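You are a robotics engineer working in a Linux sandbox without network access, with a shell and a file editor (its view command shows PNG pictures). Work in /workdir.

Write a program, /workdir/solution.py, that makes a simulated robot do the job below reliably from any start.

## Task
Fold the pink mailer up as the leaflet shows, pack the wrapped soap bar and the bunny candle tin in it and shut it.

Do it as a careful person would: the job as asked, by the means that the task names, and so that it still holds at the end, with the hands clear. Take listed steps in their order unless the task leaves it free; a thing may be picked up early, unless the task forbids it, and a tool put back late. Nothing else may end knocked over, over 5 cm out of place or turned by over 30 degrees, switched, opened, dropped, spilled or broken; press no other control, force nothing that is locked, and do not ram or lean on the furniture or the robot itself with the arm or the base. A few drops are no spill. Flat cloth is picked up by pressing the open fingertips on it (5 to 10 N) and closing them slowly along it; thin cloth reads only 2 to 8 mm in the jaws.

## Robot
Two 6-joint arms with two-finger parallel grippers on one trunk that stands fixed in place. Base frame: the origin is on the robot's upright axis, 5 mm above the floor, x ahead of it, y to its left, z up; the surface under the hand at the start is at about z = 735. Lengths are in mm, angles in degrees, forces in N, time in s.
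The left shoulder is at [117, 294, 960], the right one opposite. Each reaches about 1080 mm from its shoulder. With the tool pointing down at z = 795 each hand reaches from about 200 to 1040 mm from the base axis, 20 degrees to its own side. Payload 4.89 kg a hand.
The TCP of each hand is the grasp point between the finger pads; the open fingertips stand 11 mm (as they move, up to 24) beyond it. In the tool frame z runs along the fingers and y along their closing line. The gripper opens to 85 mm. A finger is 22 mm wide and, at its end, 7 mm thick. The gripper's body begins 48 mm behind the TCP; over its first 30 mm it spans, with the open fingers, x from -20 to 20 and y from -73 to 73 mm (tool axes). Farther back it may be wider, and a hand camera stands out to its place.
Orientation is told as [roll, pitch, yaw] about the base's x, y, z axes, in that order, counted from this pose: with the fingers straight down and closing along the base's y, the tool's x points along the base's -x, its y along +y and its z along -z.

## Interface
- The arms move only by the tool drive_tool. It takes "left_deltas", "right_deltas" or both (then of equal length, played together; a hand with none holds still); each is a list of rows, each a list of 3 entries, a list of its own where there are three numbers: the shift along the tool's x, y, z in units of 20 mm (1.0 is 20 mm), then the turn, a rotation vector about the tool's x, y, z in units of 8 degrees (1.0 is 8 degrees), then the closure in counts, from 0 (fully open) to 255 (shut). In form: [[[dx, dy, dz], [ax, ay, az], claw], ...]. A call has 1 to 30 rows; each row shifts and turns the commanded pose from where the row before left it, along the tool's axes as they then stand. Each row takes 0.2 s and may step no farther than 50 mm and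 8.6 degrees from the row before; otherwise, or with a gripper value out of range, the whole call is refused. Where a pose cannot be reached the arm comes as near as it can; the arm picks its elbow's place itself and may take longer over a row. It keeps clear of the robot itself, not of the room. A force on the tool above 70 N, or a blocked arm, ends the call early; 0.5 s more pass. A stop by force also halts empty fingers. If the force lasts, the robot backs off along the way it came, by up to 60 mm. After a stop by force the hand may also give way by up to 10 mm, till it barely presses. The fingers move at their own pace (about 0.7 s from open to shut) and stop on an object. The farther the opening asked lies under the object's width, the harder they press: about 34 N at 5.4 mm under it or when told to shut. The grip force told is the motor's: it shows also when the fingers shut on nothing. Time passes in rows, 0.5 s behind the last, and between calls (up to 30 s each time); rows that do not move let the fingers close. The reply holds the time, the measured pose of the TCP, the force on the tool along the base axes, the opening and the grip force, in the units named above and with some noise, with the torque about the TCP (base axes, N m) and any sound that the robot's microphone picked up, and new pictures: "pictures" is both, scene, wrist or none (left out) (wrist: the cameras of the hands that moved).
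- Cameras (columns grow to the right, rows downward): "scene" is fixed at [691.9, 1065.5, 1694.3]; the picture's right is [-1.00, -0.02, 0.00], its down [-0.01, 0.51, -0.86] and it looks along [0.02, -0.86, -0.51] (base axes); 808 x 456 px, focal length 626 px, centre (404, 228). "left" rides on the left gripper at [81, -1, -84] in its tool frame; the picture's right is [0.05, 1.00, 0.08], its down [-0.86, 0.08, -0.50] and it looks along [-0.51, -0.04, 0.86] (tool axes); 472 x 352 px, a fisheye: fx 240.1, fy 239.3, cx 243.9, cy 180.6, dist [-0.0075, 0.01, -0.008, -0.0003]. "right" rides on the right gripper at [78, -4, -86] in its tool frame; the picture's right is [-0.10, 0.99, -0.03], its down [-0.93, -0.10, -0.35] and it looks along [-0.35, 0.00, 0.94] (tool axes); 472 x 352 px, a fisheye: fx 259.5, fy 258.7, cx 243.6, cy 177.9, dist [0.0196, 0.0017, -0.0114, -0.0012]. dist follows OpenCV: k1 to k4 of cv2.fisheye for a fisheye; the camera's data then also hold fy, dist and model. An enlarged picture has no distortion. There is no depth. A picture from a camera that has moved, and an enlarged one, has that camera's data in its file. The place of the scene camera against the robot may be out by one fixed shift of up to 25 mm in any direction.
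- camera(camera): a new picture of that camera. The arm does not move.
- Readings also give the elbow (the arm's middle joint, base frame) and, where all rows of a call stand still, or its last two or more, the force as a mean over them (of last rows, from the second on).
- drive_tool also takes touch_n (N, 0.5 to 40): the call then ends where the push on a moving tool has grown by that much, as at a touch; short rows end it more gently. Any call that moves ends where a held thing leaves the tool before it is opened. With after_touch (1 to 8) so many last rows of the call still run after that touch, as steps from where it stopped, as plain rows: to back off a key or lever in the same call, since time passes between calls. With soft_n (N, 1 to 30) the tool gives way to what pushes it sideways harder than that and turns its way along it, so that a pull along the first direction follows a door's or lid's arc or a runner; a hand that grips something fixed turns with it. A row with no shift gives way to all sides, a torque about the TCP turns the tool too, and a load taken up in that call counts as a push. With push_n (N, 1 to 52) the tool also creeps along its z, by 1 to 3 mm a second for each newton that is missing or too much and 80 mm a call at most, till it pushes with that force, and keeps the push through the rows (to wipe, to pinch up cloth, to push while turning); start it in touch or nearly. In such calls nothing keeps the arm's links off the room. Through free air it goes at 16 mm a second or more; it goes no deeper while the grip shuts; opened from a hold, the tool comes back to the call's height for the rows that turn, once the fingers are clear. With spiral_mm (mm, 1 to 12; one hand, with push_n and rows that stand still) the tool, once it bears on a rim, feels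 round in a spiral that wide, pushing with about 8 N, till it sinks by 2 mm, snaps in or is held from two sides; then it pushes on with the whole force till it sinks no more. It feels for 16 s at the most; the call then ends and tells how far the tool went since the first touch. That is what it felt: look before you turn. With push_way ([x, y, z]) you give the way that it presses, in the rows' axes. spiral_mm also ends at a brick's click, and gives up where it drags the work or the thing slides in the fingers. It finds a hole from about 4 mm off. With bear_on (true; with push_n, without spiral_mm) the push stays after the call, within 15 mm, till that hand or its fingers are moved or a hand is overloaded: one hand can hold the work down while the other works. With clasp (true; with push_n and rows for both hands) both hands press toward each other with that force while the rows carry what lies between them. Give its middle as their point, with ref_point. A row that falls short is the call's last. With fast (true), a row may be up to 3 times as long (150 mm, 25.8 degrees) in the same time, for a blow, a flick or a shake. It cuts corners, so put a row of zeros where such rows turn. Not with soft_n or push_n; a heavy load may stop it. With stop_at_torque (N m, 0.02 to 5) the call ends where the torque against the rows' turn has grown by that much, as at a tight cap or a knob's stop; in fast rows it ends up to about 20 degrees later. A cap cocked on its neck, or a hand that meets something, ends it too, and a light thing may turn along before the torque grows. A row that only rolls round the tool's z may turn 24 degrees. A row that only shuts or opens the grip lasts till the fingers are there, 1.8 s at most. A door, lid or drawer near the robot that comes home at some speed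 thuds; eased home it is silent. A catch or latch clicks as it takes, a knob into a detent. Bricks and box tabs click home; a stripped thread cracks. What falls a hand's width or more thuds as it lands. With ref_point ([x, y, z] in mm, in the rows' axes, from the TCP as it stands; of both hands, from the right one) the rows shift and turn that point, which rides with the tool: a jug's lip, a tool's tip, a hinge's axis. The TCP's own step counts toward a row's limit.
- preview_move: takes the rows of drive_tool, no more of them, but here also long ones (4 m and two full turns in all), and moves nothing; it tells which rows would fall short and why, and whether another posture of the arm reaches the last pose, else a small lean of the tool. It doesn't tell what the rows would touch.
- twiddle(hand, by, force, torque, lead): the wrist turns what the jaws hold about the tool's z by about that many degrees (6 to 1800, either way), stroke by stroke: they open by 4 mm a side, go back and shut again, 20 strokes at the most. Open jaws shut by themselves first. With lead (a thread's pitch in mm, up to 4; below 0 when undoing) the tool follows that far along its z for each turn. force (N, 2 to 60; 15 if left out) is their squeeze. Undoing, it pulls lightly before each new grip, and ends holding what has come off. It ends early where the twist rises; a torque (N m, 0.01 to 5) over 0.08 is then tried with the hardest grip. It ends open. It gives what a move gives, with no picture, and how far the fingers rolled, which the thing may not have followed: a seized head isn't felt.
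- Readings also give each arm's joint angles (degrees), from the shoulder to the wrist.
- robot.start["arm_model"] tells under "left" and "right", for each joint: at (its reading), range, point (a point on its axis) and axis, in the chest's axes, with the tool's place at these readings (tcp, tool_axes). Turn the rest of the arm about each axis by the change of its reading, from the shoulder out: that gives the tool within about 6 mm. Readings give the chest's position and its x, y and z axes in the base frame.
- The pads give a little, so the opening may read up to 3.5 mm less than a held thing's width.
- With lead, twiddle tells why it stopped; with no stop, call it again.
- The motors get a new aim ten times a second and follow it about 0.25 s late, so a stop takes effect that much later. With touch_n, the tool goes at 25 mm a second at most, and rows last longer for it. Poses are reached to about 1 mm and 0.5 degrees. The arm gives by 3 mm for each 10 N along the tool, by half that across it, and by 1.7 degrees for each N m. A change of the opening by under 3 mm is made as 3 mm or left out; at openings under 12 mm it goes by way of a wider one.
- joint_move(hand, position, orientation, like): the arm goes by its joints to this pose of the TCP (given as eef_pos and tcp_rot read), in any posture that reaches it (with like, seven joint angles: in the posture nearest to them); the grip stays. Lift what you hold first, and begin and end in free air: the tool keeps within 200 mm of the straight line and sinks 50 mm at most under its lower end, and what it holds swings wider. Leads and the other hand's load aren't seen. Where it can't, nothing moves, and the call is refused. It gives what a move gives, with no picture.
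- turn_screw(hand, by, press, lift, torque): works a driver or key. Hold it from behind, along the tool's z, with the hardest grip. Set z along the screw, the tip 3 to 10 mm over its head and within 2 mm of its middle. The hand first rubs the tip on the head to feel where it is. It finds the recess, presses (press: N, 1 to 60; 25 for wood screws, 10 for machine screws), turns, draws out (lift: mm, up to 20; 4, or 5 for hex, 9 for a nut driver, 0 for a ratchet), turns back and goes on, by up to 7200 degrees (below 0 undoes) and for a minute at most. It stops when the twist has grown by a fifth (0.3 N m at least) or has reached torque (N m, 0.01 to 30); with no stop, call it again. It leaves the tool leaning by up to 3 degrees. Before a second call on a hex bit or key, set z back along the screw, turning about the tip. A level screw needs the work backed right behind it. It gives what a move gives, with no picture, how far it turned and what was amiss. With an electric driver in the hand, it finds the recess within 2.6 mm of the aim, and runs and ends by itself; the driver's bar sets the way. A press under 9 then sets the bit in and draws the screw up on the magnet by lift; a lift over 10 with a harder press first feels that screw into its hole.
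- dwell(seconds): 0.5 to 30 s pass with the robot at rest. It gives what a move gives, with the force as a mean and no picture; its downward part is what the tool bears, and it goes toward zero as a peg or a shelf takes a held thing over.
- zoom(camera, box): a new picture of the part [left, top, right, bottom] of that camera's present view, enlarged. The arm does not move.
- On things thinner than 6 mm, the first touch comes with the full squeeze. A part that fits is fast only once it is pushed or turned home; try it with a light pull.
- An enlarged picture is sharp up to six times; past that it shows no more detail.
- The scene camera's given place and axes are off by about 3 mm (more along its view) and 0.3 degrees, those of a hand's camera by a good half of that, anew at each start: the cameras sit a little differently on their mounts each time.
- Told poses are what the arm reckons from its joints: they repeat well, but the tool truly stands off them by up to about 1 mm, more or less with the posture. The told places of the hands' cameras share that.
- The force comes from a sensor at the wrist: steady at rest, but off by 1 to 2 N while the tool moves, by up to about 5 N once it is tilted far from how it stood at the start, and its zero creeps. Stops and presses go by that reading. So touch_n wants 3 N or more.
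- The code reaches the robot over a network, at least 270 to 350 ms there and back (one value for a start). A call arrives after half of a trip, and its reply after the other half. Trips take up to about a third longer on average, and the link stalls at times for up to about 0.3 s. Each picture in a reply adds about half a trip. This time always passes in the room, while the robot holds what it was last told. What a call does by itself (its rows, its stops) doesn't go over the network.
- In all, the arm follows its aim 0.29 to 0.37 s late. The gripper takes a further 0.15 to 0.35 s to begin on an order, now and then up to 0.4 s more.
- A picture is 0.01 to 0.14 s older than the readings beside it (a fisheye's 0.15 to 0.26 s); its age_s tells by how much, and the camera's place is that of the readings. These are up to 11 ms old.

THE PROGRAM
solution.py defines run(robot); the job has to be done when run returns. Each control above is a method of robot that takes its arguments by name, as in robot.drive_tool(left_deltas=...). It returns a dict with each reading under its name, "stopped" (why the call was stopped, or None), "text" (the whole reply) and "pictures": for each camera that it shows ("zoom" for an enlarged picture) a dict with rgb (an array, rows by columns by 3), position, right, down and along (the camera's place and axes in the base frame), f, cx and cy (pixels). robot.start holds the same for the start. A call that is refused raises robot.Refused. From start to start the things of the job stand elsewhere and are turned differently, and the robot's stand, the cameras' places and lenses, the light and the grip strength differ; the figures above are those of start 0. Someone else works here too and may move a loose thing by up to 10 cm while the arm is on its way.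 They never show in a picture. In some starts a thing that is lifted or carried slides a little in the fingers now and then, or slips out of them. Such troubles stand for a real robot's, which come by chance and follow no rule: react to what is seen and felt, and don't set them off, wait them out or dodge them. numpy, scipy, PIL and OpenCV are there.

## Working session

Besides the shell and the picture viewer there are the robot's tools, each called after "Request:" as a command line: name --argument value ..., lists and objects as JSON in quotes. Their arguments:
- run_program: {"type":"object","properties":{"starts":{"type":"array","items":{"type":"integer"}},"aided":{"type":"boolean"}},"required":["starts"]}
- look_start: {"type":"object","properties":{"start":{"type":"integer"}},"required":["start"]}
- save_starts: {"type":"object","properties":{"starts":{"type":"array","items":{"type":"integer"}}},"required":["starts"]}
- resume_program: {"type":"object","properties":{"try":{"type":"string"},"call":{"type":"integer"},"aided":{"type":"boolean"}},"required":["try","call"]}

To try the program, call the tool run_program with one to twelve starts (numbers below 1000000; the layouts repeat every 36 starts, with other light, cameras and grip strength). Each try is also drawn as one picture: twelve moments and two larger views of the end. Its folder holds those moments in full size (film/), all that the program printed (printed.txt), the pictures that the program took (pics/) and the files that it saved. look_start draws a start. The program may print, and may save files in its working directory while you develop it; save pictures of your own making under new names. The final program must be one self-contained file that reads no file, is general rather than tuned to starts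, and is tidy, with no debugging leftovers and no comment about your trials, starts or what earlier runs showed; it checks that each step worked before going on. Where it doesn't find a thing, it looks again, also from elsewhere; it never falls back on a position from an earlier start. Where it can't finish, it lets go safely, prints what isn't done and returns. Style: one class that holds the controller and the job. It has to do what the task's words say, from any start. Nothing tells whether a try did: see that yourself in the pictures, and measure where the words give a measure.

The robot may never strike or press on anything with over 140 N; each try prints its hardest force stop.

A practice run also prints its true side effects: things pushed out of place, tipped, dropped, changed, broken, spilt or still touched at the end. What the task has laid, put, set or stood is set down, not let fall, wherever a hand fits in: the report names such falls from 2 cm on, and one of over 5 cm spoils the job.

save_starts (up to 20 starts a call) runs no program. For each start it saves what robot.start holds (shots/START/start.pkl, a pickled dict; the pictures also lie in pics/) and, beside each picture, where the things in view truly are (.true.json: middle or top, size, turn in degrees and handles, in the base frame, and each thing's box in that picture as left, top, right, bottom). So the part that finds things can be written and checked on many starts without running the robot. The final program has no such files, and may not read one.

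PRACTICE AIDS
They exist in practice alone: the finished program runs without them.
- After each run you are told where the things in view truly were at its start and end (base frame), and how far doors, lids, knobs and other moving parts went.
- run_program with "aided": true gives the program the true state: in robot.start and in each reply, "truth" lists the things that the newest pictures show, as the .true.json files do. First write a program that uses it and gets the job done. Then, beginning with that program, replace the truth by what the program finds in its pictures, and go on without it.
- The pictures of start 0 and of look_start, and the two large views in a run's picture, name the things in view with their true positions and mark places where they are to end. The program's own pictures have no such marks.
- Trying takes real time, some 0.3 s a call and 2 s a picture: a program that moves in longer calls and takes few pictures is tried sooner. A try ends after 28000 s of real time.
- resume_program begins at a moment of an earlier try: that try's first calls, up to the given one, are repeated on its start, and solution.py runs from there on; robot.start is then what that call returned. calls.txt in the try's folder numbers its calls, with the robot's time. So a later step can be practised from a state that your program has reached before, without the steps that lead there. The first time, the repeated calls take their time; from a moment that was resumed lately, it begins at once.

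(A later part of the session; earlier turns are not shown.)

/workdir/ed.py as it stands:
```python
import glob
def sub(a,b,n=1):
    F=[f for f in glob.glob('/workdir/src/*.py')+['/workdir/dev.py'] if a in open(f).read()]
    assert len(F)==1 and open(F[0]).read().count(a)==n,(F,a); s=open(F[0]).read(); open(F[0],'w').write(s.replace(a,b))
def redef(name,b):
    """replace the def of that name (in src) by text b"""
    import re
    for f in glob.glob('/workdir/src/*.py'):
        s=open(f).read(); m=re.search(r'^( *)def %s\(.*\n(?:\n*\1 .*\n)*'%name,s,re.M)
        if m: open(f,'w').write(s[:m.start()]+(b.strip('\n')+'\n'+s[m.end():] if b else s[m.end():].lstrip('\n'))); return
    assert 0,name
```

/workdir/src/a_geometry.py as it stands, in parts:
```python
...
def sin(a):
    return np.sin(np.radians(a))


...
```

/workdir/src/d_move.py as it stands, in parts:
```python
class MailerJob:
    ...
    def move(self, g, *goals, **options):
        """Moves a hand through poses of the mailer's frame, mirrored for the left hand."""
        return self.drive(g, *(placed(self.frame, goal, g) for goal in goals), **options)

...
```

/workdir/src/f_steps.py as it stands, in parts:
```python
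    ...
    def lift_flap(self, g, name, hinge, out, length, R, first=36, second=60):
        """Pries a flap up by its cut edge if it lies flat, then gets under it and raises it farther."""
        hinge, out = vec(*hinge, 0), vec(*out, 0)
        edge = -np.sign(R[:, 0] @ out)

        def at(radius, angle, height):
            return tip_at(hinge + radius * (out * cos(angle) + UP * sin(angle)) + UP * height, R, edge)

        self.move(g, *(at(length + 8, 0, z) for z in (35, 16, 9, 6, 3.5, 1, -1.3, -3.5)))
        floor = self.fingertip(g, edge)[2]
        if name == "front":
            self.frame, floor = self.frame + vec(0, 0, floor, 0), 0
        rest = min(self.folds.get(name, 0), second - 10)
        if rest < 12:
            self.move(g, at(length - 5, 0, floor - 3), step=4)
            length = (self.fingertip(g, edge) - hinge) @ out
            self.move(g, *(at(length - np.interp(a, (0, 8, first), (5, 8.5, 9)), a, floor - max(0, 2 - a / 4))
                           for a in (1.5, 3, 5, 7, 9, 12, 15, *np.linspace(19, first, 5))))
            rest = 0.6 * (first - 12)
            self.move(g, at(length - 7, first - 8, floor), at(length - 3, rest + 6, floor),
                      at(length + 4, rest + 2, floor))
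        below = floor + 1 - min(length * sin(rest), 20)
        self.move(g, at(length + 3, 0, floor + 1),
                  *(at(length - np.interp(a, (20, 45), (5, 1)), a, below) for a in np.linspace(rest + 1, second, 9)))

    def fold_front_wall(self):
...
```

```bash
cd /workdir && ./L 300 8 | cut -c1-170 | head -120
```

```text
## /workdir/runs/057_start300
== 8 roll the right side wall in #0 call 130 t360 cpu19 [537.3 3.5 748.5 -103.9]
#133 hold:730 l e[0 0 12] F[-1 -5 25] o0 
#134 hold:735 l e[1 2 21] F[-2 -5 44] o0 
 scan bk 83.55802694971732
 scan ft 85.57893532237172
 fit#135 n1 q0.94 bk:84 ft:86 | P@[-0.5 -2. 1.5] y0.3 t0 bw=82 fw=84 lbe=90 lfe=88 rbe=88 rfe=89
#137 square_walls:1306 r e[0 0 1] F[1 1 -1] o0 fw=89 
#139 square_walls:1309 r e[1 -1 1] F[1 -1 -1] o0 bw=89 
#142 lift_flap:1163 r e[0 0 4] F[3 -3 11] o0 
#143 lift_flap:1169 r e[5 0 3] F[17 -4 11] o0 
#144 lift_flap:1171 r e[1 0 0] F[4 0 1] o0 P@[-3.8 0. 1.5] y0.1 t0 riw=33 rwt=14 
#145 lift_flap:1174 r e[0 0 1] F[0 0 0] o0 riw=13 rwt=1 
#146 lift_flap:1177 r e[1 0 1] F[2 0 1] o0 riw=44 row=6 rwt=14 
#147 raise_side:1316 r e[1 -1 1] F[2 0 0] o0 rbe=90 riw=36 row=90 rwt=10 
#148 raise_side:1317 r e[0 -1 0] F[0 0 0] o0 rbe=88 riw=20 row=46 rwt=1 
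#149 raise_side:1318 r e[1 -1 1] F[3 1 -1] o0 rbe=90 riw=31 row=90 rwt=9 
#151 raise_side:1320 r e[-1 -1 1] F[-2 1 2] o20 riw=130 rwt=36 
#152 raise_side:1323 r e[-1 -1 0] F[-3 -1 1] o14 P@[-1.9 0.5 1.5] y0.1 t0 riw=122 rwt=55 
#153 press_side:1329 r e[-1 -1 0] F[-3 -1 0] o10 riw=121 rwt=59 
 ! 154 heard: click 
#154 press_side:1329 r e[-2 -2 12] F[1 -2 32] o10 riw=86 rwt=95 
#155 press_side:1335 r e[-2 -2 12] F[1 -2 32] o10 
#156 press_side:1335 r e[-2 -2 14] F[1 -2 37] o10 
#159 press_side:1335 r e[-2 -2 15] F[2 0 37] o15 
#160 roll_side:1356 r e[0 -1 -1] F[1 1 0] o26 rwt=93 
#162 roll_side:1359 l e[0 0 1] F[0 1 0] o0 P@[-0.9 -3.4 1.5] y0.1 t0 
 scan ld -1.44430540580062
 scan ro 90
 fit#165 n2 q0.91 ld:-2 | P@[0.2 -0.5 1.5] y-0.1 t0 lbe=90 lfe=88 rbe=89 rfe=89 riw=86 row=90 rwt=93 tf=34
== 9 roll the left side wall in #0 call 165 t461 cpu21 [535.5 5.1 748.5 -103.9]
#167 roll_side:1345 r e[0 -2 3] F[2 1 8] o10 
 scan ld -1.1825976328809316
 fit#168 n1 q1.00 ld:-1 | P@[-0.4 -0.7 1.5] y-0.1 t0 bw=89 fw=89 lbe=90 rbe=90 rfe=90 riw=87 row=90 rwt=93 tf=34
#170 lift_flap:1163 l e[1 0 4] F[0 -2 7] o0 
#171 lift_flap:1169 l e[-3 0 3] F[-12 -1 6] o0 P@[1.8 -1.2 1.5] y-0.1 t0 
#172 lift_flap:1171 l e[-5 0 5] F[-16 -1 12] o0 P@[3.8 -0.7 1.5] y-0.1 t0 liw=38 lwt=5 
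#173 lift_flap:1174 l e[1 1 1] F[0 0 0] o0 P@[-0.1 -1.6 1.5] y-0.1 t0 liw=16 lwt=1 
#174 lift_flap:1177 l e[-7 1 13] F[-24 -7 30] o0 P@[5.7 -0.2 1.5] y0.9 t0 liw=55 
#175 raise_side:1316 l e[1 0 1] F[-1 0 0] o0 P@[-0.1 -1.6 1.5] y0.9 t0 
#176 raise_side:1317 l e[0 0 1] F[-1 0 1] o0 liw=33 
#182 press_side:1329 l e[1 -1 9] F[-1 -1 19] o10 
#186 press_side:1329 l e[1 0 13] F[-2 -2 28] o10 
#187 press_side:1329 l e[1 0 13] F[-3 -3 29] o3 
#188 press_side:1329 l e[0 -1 14] F[0 0 2] o10 
#192 press_side:1329 l e[1 0 13] F[-1 -2 28] o8 
#193 press_side:1329 l e[2 0 13] F[0 -2 28] o4 lbe=93 lfe=90 
#194 press_side:1329 l e[1 -1 14] F[0 2 0] o10 lbe=90 lfe=88 
#198 press_side:1329 l e[1 -1 13] F[-2 -2 28] o10 
#199 press_side:1329 l e[0 -1 13] F[-3 -4 28] o3 lfe=91 
#200 press_side:1329 l e[0 -1 14] F[1 2 3] o8 lfe=88 
FAIL 9 RuntimeError("the side wall's tab did not click home")
#201 grip:694 l e[0 -1 14] F[0 2 0] o26 
#204 grip:694 r e[0 -2 4] F[2 1 1] o26 
 scan ld 0.6251985326993437
 scan lo 12
 scan li 12
 fit#209 n2 q0.78 ld:-0 | P@[-0.5 -0.3 1.5] y-0.4 t0 lbe=90 lfe=88 liw=33 rbe=89 rfe=89 riw=87 row=90 rwt=92 tf=34
== 9 roll the left side wall in #1 call 209 t587 cpu23 [534.2 4.5 748.5 -103.6]
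#211 roll_side:1345 r e[0 -2 3] F[3 1 9] o9 
 scan ld 0.13539047870474052
 fit#212 n1 q0.91 ld:-0 | P@[-1.7 0.5 1.5] y-0.1 t0 bw=90 fw=89 lbe=90 rbe=90 rfe=90 riw=88 row=90 rwt=92 tf=34
#214 lift_flap:1163 l e[1 -1 4] F[0 -2 8] o0 
#215 lift_flap:1177 l e[1 -1 0] F[-1 0 0] o0 liw=57 low=7 lwt=7 
#216 raise_side:1316 l e[1 -1 1] F[-1 0 1] o0 liw=61 low=79 
#217 raise_side:1317 l e[1 -1 1] F[-1 0 3] o0 liw=84 low=-0 lwt=10 
#218 raise_side:1318 l e[1 -1 1] F[-1 1 1] o0 liw=92 low=54 
#219 raise_side:1319 l e[1 -1 0] F[-1 0 1] o0 lwt=8 
#220 raise_side:1320 l e[1 -1 0] F[0 2 0] o20 liw=154 low=13 
#221 raise_side:1323 l e[2 -1 1] F[0 2 1] o14 lfe=86 low=8 
#222 press_side:1329 l e[2 -1 1] F[0 1 1] o9 lfe=89 low=12 
#223 press_side:1329 l e[2 -1 9] F[-1 -1 22] o9 low=2 lwt=22 
#224 press_side:1329 l e[1 -1 1] F[1 2 0] o9 liw=149 low=8 lwt=15 
#225 press_side:1329 l e[0 0 0] F[-3 3 0] o3 lfe=91 low=12 
#226 press_side:1329 l e[0 -1 1] F[1 1 0] o10 lfe=88 low=10 
#227 press_side:1329 l e[2 -1 13] F[-1 -1 29] o8 lbe=93 lfe=90 liw=154 low=1 lwt=22 
#228 press_side:1329 l e[2 -1 13] F[-2 -2 31] o5 lfe=92 low=2 
#229 press_side:1329 l e[3 -1 14] F[3 2 1] o10 lbe=95 low=-0 lwt=19 
#230 press_side:1329 l e[2 -1 0] F[0 2 0] o10 lbe=90 lfe=89 liw=141 low=4 lwt=13 
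#231 press_side:1329 l e[0 -1 0] F[-4 3 0] o3 P@[-0.2 -1.2 1.5] y-0.1 t0 liw=125 low=8 lwt=10 
#232 press_side:1329 l e[0 -1 1] F[0 2 0] o10 liw=122 low=4 
#233 press_side:1329 l e[4 -1 13] F[6 0 30] o9 P@[-2.4 -0.7 1.5] y0.9 t0 lbe=100 lfe=94 liw=140 low=-0 lwt=6 
#234 press_side:1329 l e[2 -1 13] F[0 -1 31] o6 lbe=97 lwt=8 
#235 press_side:1329 l e[2 -1 16] F[3 2 3] o10 lbe=90 lfe=91 liw=136 
#236 press_side:1329 l e[1 -1 0] F[1 2 -1] o10 lfe=89 liw=124 low=6 lwt=10 
#237 press_side:1329 l e[0 -1 0] F[-3 2 0] o3 P@[-0.5 -0.2 1.5] y-0.1 t0 lfe=91 liw=122 
#238 press_side:1329 l e[1 -1 0] F[0 1 0] o10 lfe=88 low=4 
#239 press_side:1329 l e[4 -1 13] F[6 -1 30] o9 P@[-2.4 -0.7 1.5] y-0.1 t0 lbe=100 lfe=95 liw=140 low=-0 lwt=5 
#240 press_side:1329 l e[1 -1 13] F[-1 -1 30] o5 lbe=95 lwt=7 
#241 press_side:1329 l e[3 -1 15] F[5 2 3] o9 lbe=92 lfe=92 liw=137 
FAIL 9 RuntimeError("the side wall's tab did not click home")
#242 grip:694 l e[5 -1 19] F[8 2 7] o25 lbe=90 lfe=89 lwt=3 
#243 withdraw:758 l e[1 -1 -1] F[1 2 -1] o26 liw=93 
 scan ld -0.7502990262583723
 scan lo 45
 scan li 12
 fit#250 n2 q0.75 ld:-1 | P@[0.5 -1.1 1.5] y-0.7 t0 lbe=90 lfe=88 liw=93 rbe=89 rfe=89 riw=88 row=90 rwt=91 tf=34
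== 9 roll the left side wall in #2 call 250 t707 cpu25 [535.2 5.3 748.5 -103.3]
#252 roll_side:1345 r e[-1 -1 4] F[2 0 9] o10 P@[-0.9 -3.6 2.5] y1.3 t0 
 scan ld -1.2067960437119096
 fit#253 n1 q0.87 ld:-1 | P@[-0.2 -1.7 2.5] y0.3 t0 bw=89 fw=90 lbe=90 rbe=89 rfe=89 riw=89 row=90 rwt=92 tf=34
#254 raise_side:1314 l e[0 1 0] F[1 0 0] o0 lwt=9 
#255 lift_flap:1163 l e[0 1 4] F[0 0 6] o0 low=11 
#263 press_side:1329 l e[0 0 0] F[1 2 -1] o10 liw=91 
#264 press_side:1329 l e[1 0 9] F[0 -1 23] o8 low=0 
#265 press_side:1329 l e[1 0 0] F[0 2 -1] o8 liw=88 low=10 
#266 press_side:1329 l e[0 0 0] F[0 2 -1] o4 lfe=90 
#267 press_side:1329 l e[0 0 0] F[1 2 -1] o9 lfe=88 
#268 press_side:1329 l e[0 -1 13] F[-1 -2 31] o9 low=-0 
#269 press_side:1329 l e[2 0 13] F[3 -2 30] o4 lbe=93 lfe=92 low=6 
#270 press_side:1329 l e[1 0 14] F[2 2 1] o10 lbe=90 lfe=88 
#271 press_side:1329 l e[1 0 -1] F[0 2 -1] o8 low=10 
#272 press_side:1329 l e[1 0 -1] F[0 2 -1] o4 lfe=90 
#273 press_side:1329 l e[1 0 -1] F[1 2 -1] o8 lfe=88 
#274 press_side:1329 l e[0 -1 13] F[-1 -2 31] o8 low=0 
#275 press_side:1329 l e[1 0 13] F[0 -2 30] o3 lbe=92 lfe=92 low=6 
#276 press_side:1329 l e[1 0 14] F[2 2 1] o10 lbe=90 lfe=88 
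#277 press_side:1329 l e[1 1 0] F[1 1 -1] o8 low=10 
#278 press_side:1329 l e[1 1 0] F[0 1 -1] o4 lfe=90 
#279 press_side:1329 l e[1 1 0] F[1 1 -1] o10 lfe=88 
```

```bash
cd /workdir && ./L 253 12 | head -14 | cut -c1-170; ./L 291 2 | head -12 | cut -c1-170; ./L 297 15 | cut -c1-150; grep -h "lift_flap:1177" runs/057*/log.txt | sed 's/  */ /g' | cut -d' ' -f3- | awk '{print}' | grep -oE 'F\[[^]]*\]' | tr -d 'F[]' | awk '{printf "%d ", sqrt($1*$1+$2*$2+$3*$3)}'
```

```text
## /workdir/runs/057_start253
== 12 pack the tin #0 call 230 t646 cpu24 [610. 181.2 740.6 -72. ]
 plan tin [758.7 526.2 741.9 0.7] room25 g-1 [-90. -0. -26.] [-215. -18.9 60.9]
 plan tin [758.7 526.2 741.9 0.7] room25 g-1 [-90. -0. -26.] [-215. -18.9 60.9]
 plan tin [761.2 530.2 740.6 3.7] room25 g-1 [-90. -0. -26.] [-215. -18.9 60.9]
#234 take:1412 l e[-1 0 0] F[1 1 0] o85 B@[-351.9 239.7 9.4] y-100.0 t0 
#235 take:1413 l e[0 0 0] F[1 1 0] o85 B@[-362. 237.7 9.4] y-100.0 t0 
FAIL 12 RuntimeError('the tin is not in the jaws')
 scan ld -0.39455386748702137
 fit#242 n2 q0.91 ld:-0 | P@[0.6 -0.9 2.4] y-0.3 t0 lfe=90 liw=86 low=90 lwt=94 rfe=90 riw=87 row=90 rwt=92 tf=36
== 12 pack the tin #1 call 242 t677 cpu25 [610.7 181.9 740.6 -71.7]
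 scan ld -0.4587587952684572
 fit#246 n2 q0.97 ld:-0 | P@[0.1 0.2 2.4] y-0.1 t0 bw=89 fw=91 lwt=94 rbe=89 rfe=90 riw=87 row=90 rwt=92 tf=36
 contents 3785 -61.0 -13.0
## /workdir/runs/057_start291
== 2 move the mailer to a free spot #0 call 25 t66 cpu5 [719.7 -64.8 738.2 265.6]
 spot 18 [470.6 4.2 737.1 -86. ] [130. 545.] 1
 plan soap [949.5 -213.7 737.1 83.8] room25 g1 [-96.2 -10.9 1.2] [197.5 112.8 62.7]
 plan soap [954. -212.7 738.2 90. ] room25 g1 [-90. -11. -0.] [197.5 112.8 62.7]
#29 take:1412 r e[1 1 0] F[-1 0 -1] o85 W@[187.2 230.1 10.8] y-174.6 t0 
#30 take:1413 r e[1 1 0] F[-1 -1 -1] o85 W@[202.6 226.3 10.8] y-175.6 t0 
FAIL 2 RuntimeError('the soap is not in the jaws')
== 2 move the mailer to a free spot #1 call 34 t92 cpu9 [719.7 -64.8 738.2 265.6]
 fit#42 n6 q0.93 | P@[-2.7 2.5 1.8] y0.2 t0 fw=89 lfe=-16 rfe=-16
 spot 17 [472.2 -7.6 738.2 -86. ] [130. 530.] 1
 fit#44 n1 q0.99 | P@[-3.4 -2.4 1.8] y0.2 t0 fw=89 lfe=-16 rfe=-16
## /workdir/runs/057_start297
== 15 shut the lid #0 call 267 t712 cpu29 [523.9 68.1 739.9 -84.6]
#270 hold:730 r e[0 0 10] F[0 -1 24] o31 
#271 hold:735 r e[0 1 15] F[-1 -3 36] o31 
 scan ld -1.6800053273850213
 fit#272 n1 q0.97 ld:-2 | P@[0.7 -0.7 1.1] y0.3 t0 bw=89 fw=91 llw=93 lwt=93 rbe=90 rfe=90 riw=88 rlw=94 row=90 rwt=91 tf=36
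#275 shut:1514 l e[0 -2 2] F[-2 -1 4] o50 bw=91 l=28 tf=105 
#276 shut:1517 l e[0 -1 1] F[-1 -2 4] o50 l=34 tf=108 
#277 shut:1517 l e[0 -2 1] F[0 -2 3] o50 l=45 tf=111 
#278 shut:1517 l e[0 -2 2] F[0 -3 3] o50 l=54 tf=113 
#279 shut:1517 l e[0 -2 2] F[0 -4 4] o51 l=58 
#280 shut:1517 l e[0 -1 5] F[-1 -5 9] o51 l=62 tf=116 
#281 shut:1521 l e[0 1 2] F[-1 5 4] o85 fw=89 l=65 tf=105 
#282 shut:1522 l e[0 0 2] F[-1 0 5] o85 l=87 tf=92 
#283 shut:1523 l e[0 3 9] F[-2 6 19] o85 l=92 tf=88 
 ! 285 stopped in row 3 (right hand): the held thing left the tool; the comma
#286 rise:703 l e[0 5 9] F[-6 6 21] o85 
 scan ld 84
 fit#291 n2 q0.99 ld:82 | P@[0.8 0.3 1.1] y0.3 t0 lbe=90 lfe=89 liw=86 llw=93 low=90 lwt=93 l=91 rfe=89 riw=88 rlw=94 row=90 rwt=91
FAIL 15 RuntimeError('the fold lid stands at 82 degrees')
 scan ld 84
 scan tk 90
 fit#294 n2 q0.99 ld:83 | P@[1.1 0.4 1.1] y0.2 t0 lbe=90 lfe=89 liw=86 llw=93 low=90 lwt=93 rbe=90 rfe=89 riw=88 rlw=94 row=90 rwt=91
== 15 shut the lid #1 call 294 t772 cpu31 [522.5 68.1 739.9 -84.2]
#297 hold:730 r e[0 0 10] F[0 -2 24] o31 
#298 hold:735 r e[0 2 15] F[-1 -2 36] o31 
 scan ld 86.19149936615085
 fit#299 n1 q0.94 ld:86 | P@[0.7 -0.2 1.1] y0.2 t0 bw=91 fw=89 llw=93 lwt=93 l=91 rbe=90 rfe=90 riw=88 rlw=94 row=90 rwt=91 tf=88
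#310 shut:1523 l e[0 5 8] F[-3 6 18] o85 
 ! 312 stopped in row 3 (right hand): the held thing left the tool; the comma
#313 rise:703 l e[0 5 9] F[-3 7 21] o85 
 scan ld 90.0
 fit#318 n2 q1.00 ld:90 | P@[1. -0. 1.1] y0.2 t0 lbe=90 lfe=89 liw=86 llw=93 low=90 lwt=93 l=91 rfe=89 riw=88 rlw=94 row=90 rwt=91
END t828 P@[1. -0. 1.1] y0.2 t0 lbe=90 lfe=89 liw=86 llw=93 low=90 lwt=93 l=91 rfe=89 riw=88 rlw=94 row=90 rwt=91
6 4 1 2 9 4 2 2 6 4 4 2 7 4 3 2 11 4 2 3 10 3 3 3 6 4 3 2 6 4 2 39 1 0 6 4 2 2 6 4 3 3 
```

```bash
cd /workdir && python3 - <<'E'
from ed import *
sub('''                      at(length + 4, rest + 2, floor))
        below = floor + 1 - min(length * sin(rest), 20)
        self.move(g, at(length + 3, 0, floor + 1),
                  *(at(length - np.interp(a, (20, 45), (5, 1)), a, below) for a in np.linspace(rest + 1, second, 9)))
''','''                      at(length + 4, rest + 2, floor), at(length + 11, rest, floor))
        self.move(g, at(length + 8, 0, floor + 1), at(length + 3, 0, floor + 1))
        below = floor + 1 - min(length * sin(rest), 20)
        arc = [at(length - np.interp(a, (20, 45), (5, 1)), a, below) for a in np.linspace(rest + 1, second, 9)]
        if self.move(g, *arc, touch_n=20):
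            raise RuntimeError("the finger did not get under the flap")
''')
E
RETRY=2 ./mk 10 057_start300 9
```

```text
resume 057_start300 call 165
```

Request:
resume_program --try "057_start300" --call 165 --aided true

```text
start 300: the program ran to its end; ended at 544 s after 34 calls; force stops 0; side effects: none; picture: runs/058_start300/film.png
truly, at the start (base frame, mm): pink mailer middle [721.0, -72.0, 750.0], turned -155.0 degrees; wrapped soap bar middle [572.0, 195.0, 758.0], turned 110.0 degrees; pink mailer inside top [722.0, -75.0, 751.0], turned -155.0 degrees; bunny candle tin middle [955.0, -301.0, 757.0], turned 164.0 degrees; pink mailer right lid wing middle [693.0, -265.0, 750.0], turned to 0.0 degrees (shut 90.0, open 0.0); pink mailer right back ear middle [652.0, -192.0, 750.0], turned to 0.0 degrees (shut 90.0, open 0.0); pink mailer lid middle [789.0, -221.0, 750.0], turned to -0.0 degrees (shut 90.0, open 0.0); pink mailer right outer wall middle [607.0, -123.0, 750.0], turned to -0.0 degrees (shut 90.0, open 0.0); pink mailer right wall top middle [575.0, -138.0, 750.0], turned to -0.0 degrees (shut 90.0, open 0.0); pink mailer back wall middle [755.0, -147.0, 750.0], turned to -0.0 degrees (shut 90.0, open 0.0); pink mailer right inner wall middle [544.0, -152.0, 750.0], turned to -0.0 degrees (shut 90.0, open 0.0); pink mailer tuck flap middle [821.0, -292.0, 750.0], turned to -0.0 degrees (shut 90.0, open 0.0); pink mailer right front ear middle [584.0, -44.0, 750.0], turned to -0.0 degrees (shut 90.0, open 0.0); pink mailer left lid wing middle [884.0, -177.0, 750.0], turned to 0.0 degrees (shut 90.0, open 0.0); pink mailer left back ear middle [857.0, -99.0, 750.0], turned to 0.0 degrees (shut 90.0, open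 0.0); flowered carousel column middle [566.0, 502.0, 801.0], turned -112.0 degrees
truly, at the end (base frame, mm): pink mailer middle [537.0, 3.0, 750.0], turned -104.0 degrees; wrapped soap bar middle [758.0, 269.0, 758.0], turned 108.0 degrees; pink mailer inside top [540.0, 2.0, 751.0], turned -104.0 degrees; bunny candle tin middle [955.0, -301.0, 757.0], turned 164.0 degrees; pink mailer tuck flap middle [574.0, -7.0, 936.0], turned to 33.9 degrees (shut 90.0, open 0.0); pink mailer right lid wing middle [563.0, -112.0, 863.0], turned to 0.2 degrees (shut 90.0, open 0.0); pink mailer left lid wing middle [613.0, 92.0, 863.0], turned to 0.2 degrees (shut 90.0, open 0.0); pink mailer right wall top middle [515.0, -85.0, 813.0], turned to 92.1 degrees (shut 90.0, open 0.0); pink mailer left wall top middle [558.0, 90.0, 813.0], turned to 93.3 degrees (shut 90.0, open 0.0); pink mailer lid middle [588.0, -10.0, 863.0], turned to 0.1 degrees (shut 90.0, open 0.0); pink mailer right outer wall middle [514.0, -88.0, 782.0], turned to 89.6 degrees (shut 90.0, open 0.0); pink mailer right inner wall middle [516.0, -81.0, 782.0], turned to 87.2 degrees (shut 90.0, open 0.0); pink mailer left outer wall middle [559.0, 93.0, 782.0], turned to 89.6 degrees (shut 90.0, open 0.0); pink mailer left inner wall middle [557.0, 86.0, 782.0], turned to 86.0 degrees (shut 90.0, open 0.0); pink mailer front wall middle [486.0, 15.0, 781.0], turned to 89.3 degrees (shut 90.0, open 0.0); pink mailer back wall middle [587.0, -10.0, 782.0], turned to 89.3 degrees (shut 90.0, open 0.0)
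truly, parts that move: pink mailer right lid wing turns from 90 (shut) to 0 (open) degrees: 0 at the start, 0 to 0.2 on the way, 0.2 at the end; pink mailer right back ear turns from 90 (shut) to 0 (open) degrees: 0 at the start, -31.1 to 155.9 on the way, 89.4 at the end; pink mailer lid turns from 90 (shut) to 0 (open) degrees: -0 at the start, -0 to 10.2 on the way, 0.1 at the end; pink mailer right outer wall turns from 90 (shut) to 0 (open) degrees: -0 at the start, -0 to 90.5 on the way, 89.6 at the end; pink mailer right wall top turns from 90 (shut) to 0 (open) degrees: -0 at the start, -0.8 to 94.9 on the way, 92.1 at the end; pink mailer back wall turns from 90 (shut) to 0 (open) degrees: -0 at the start, -0 to 149.3 on the way, 89.3 at the end; pink mailer right inner wall turns from 90 (shut) to 0 (open) degrees: -0 at the start, -0 to 129.9 on the way, 87.2 at the end; pink mailer tuck flap turns from 90 (shut) to 0 (open) degrees: -0 at the start, -0 to 71.7 on the way, 33.9 at the end
The mailer is packed and shut.
```

```bash
cd /workdir && ./L 300 9 | cut -c1-170 | head -30
```

```text
## /workdir/runs/058_start300
== 9 roll the left side wall in #0 call 165 t0 cpu1 [535.5 5.1 748.5 -103.9]
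#166 roll_side:1346 r e[0 -2 0] F[1 1 0] o26 B@[196.7 480.6 8.5] y-92.1 t0 P@[0.2 -0.5 1.5] y-0.1 t0 bw=89 fw=89 lbe=90 rbe=89 rfe=89 riw=86 row=90 rwt=93 tf=34 W@[-309.5
#167 roll_side:1347 r e[0 -2 3] F[0 0 6] o9 
 scan ld -1.223320123040046
 fit#168 n1 q0.99 ld:-1 | P@[-0.2 -0.7 1.5] y-0.4 t0 bw=89 fw=89 lbe=90 rbe=90 rfe=90 riw=87 row=90 rwt=94 tf=34
#170 lift_flap:1163 l e[1 0 3] F[0 -1 6] o0 
#171 lift_flap:1169 l e[-3 0 3] F[-12 0 4] o0 P@[2. -1.2 1.5] y-0.4 t0 
#172 lift_flap:1171 l e[-4 1 6] F[-16 -2 12] o0 P@[3.9 -0.8 1.5] y-0.4 t0 liw=39 lwt=4 
#173 lift_flap:1174 l e[0 0 1] F[0 0 0] o0 P@[0.1 -1.7 1.5] y-0.4 t0 liw=16 lwt=1 
#175 lift_flap:1179 l e[0 -1 1] F[-2 0 1] o0 lfe=88 liw=48 low=7 lwt=14 
#176 raise_side:1318 l e[0 0 2] F[-2 0 1] o0 lfe=90 liw=39 low=90 lwt=10 
#177 raise_side:1319 l e[0 -1 1] F[-1 0 1] o0 lfe=88 liw=22 low=47 lwt=1 
#178 raise_side:1320 l e[0 0 1] F[-4 0 1] o0 lfe=90 liw=37 low=90 lwt=11 
#179 raise_side:1321 l e[0 0 1] F[-2 -1 2] o0 lwt=9 
 ! 180 stopped in row 18 (left hand): the held thing left the tool; the comma
#181 raise_side:1322 r e[0 -1 3] F[3 -1 10] o9 P@[-0.4 0.2 1.5] y-0.4 t0 liw=140 lwt=12 
#182 raise_side:1322 l e[0 0 3] F[0 1 5] o19 liw=130 lwt=35 
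 ! 183 stopped in row 5 (left hand): the held thing left the tool; the comman
#184 raise_side:1325 r e[0 0 3] F[-2 2 8] o9 liw=124 lwt=50 
#186 press_side:1331 l e[0 0 0] F[3 1 0] o9 liw=120 lwt=59 
 ! 187 heard: click 
#187 press_side:1331 l e[0 0 13] F[1 -2 30] o10 liw=93 lwt=88 
#188 press_side:1337 l e[0 0 13] F[0 -1 30] o10 
#189 press_side:1337 l e[0 0 15] F[0 -1 33] o10 liw=89 lwt=92 
#192 press_side:1337 l e[0 -1 15] F[2 0 34] o15 liw=86 lwt=95 
#193 roll_side:1358 l e[0 -1 0] F[0 2 -1] o26 lwt=93 
#195 roll_side:1358 r e[1 0 0] F[1 1 -1] o26 P@[1.3 1.7 1.5] y-0.4 t0 
 scan ld -0.19700922601818416
 scan lo 90
```

```bash
cd /workdir && RETRY=2 ./mk
```

```text
(no output)
```

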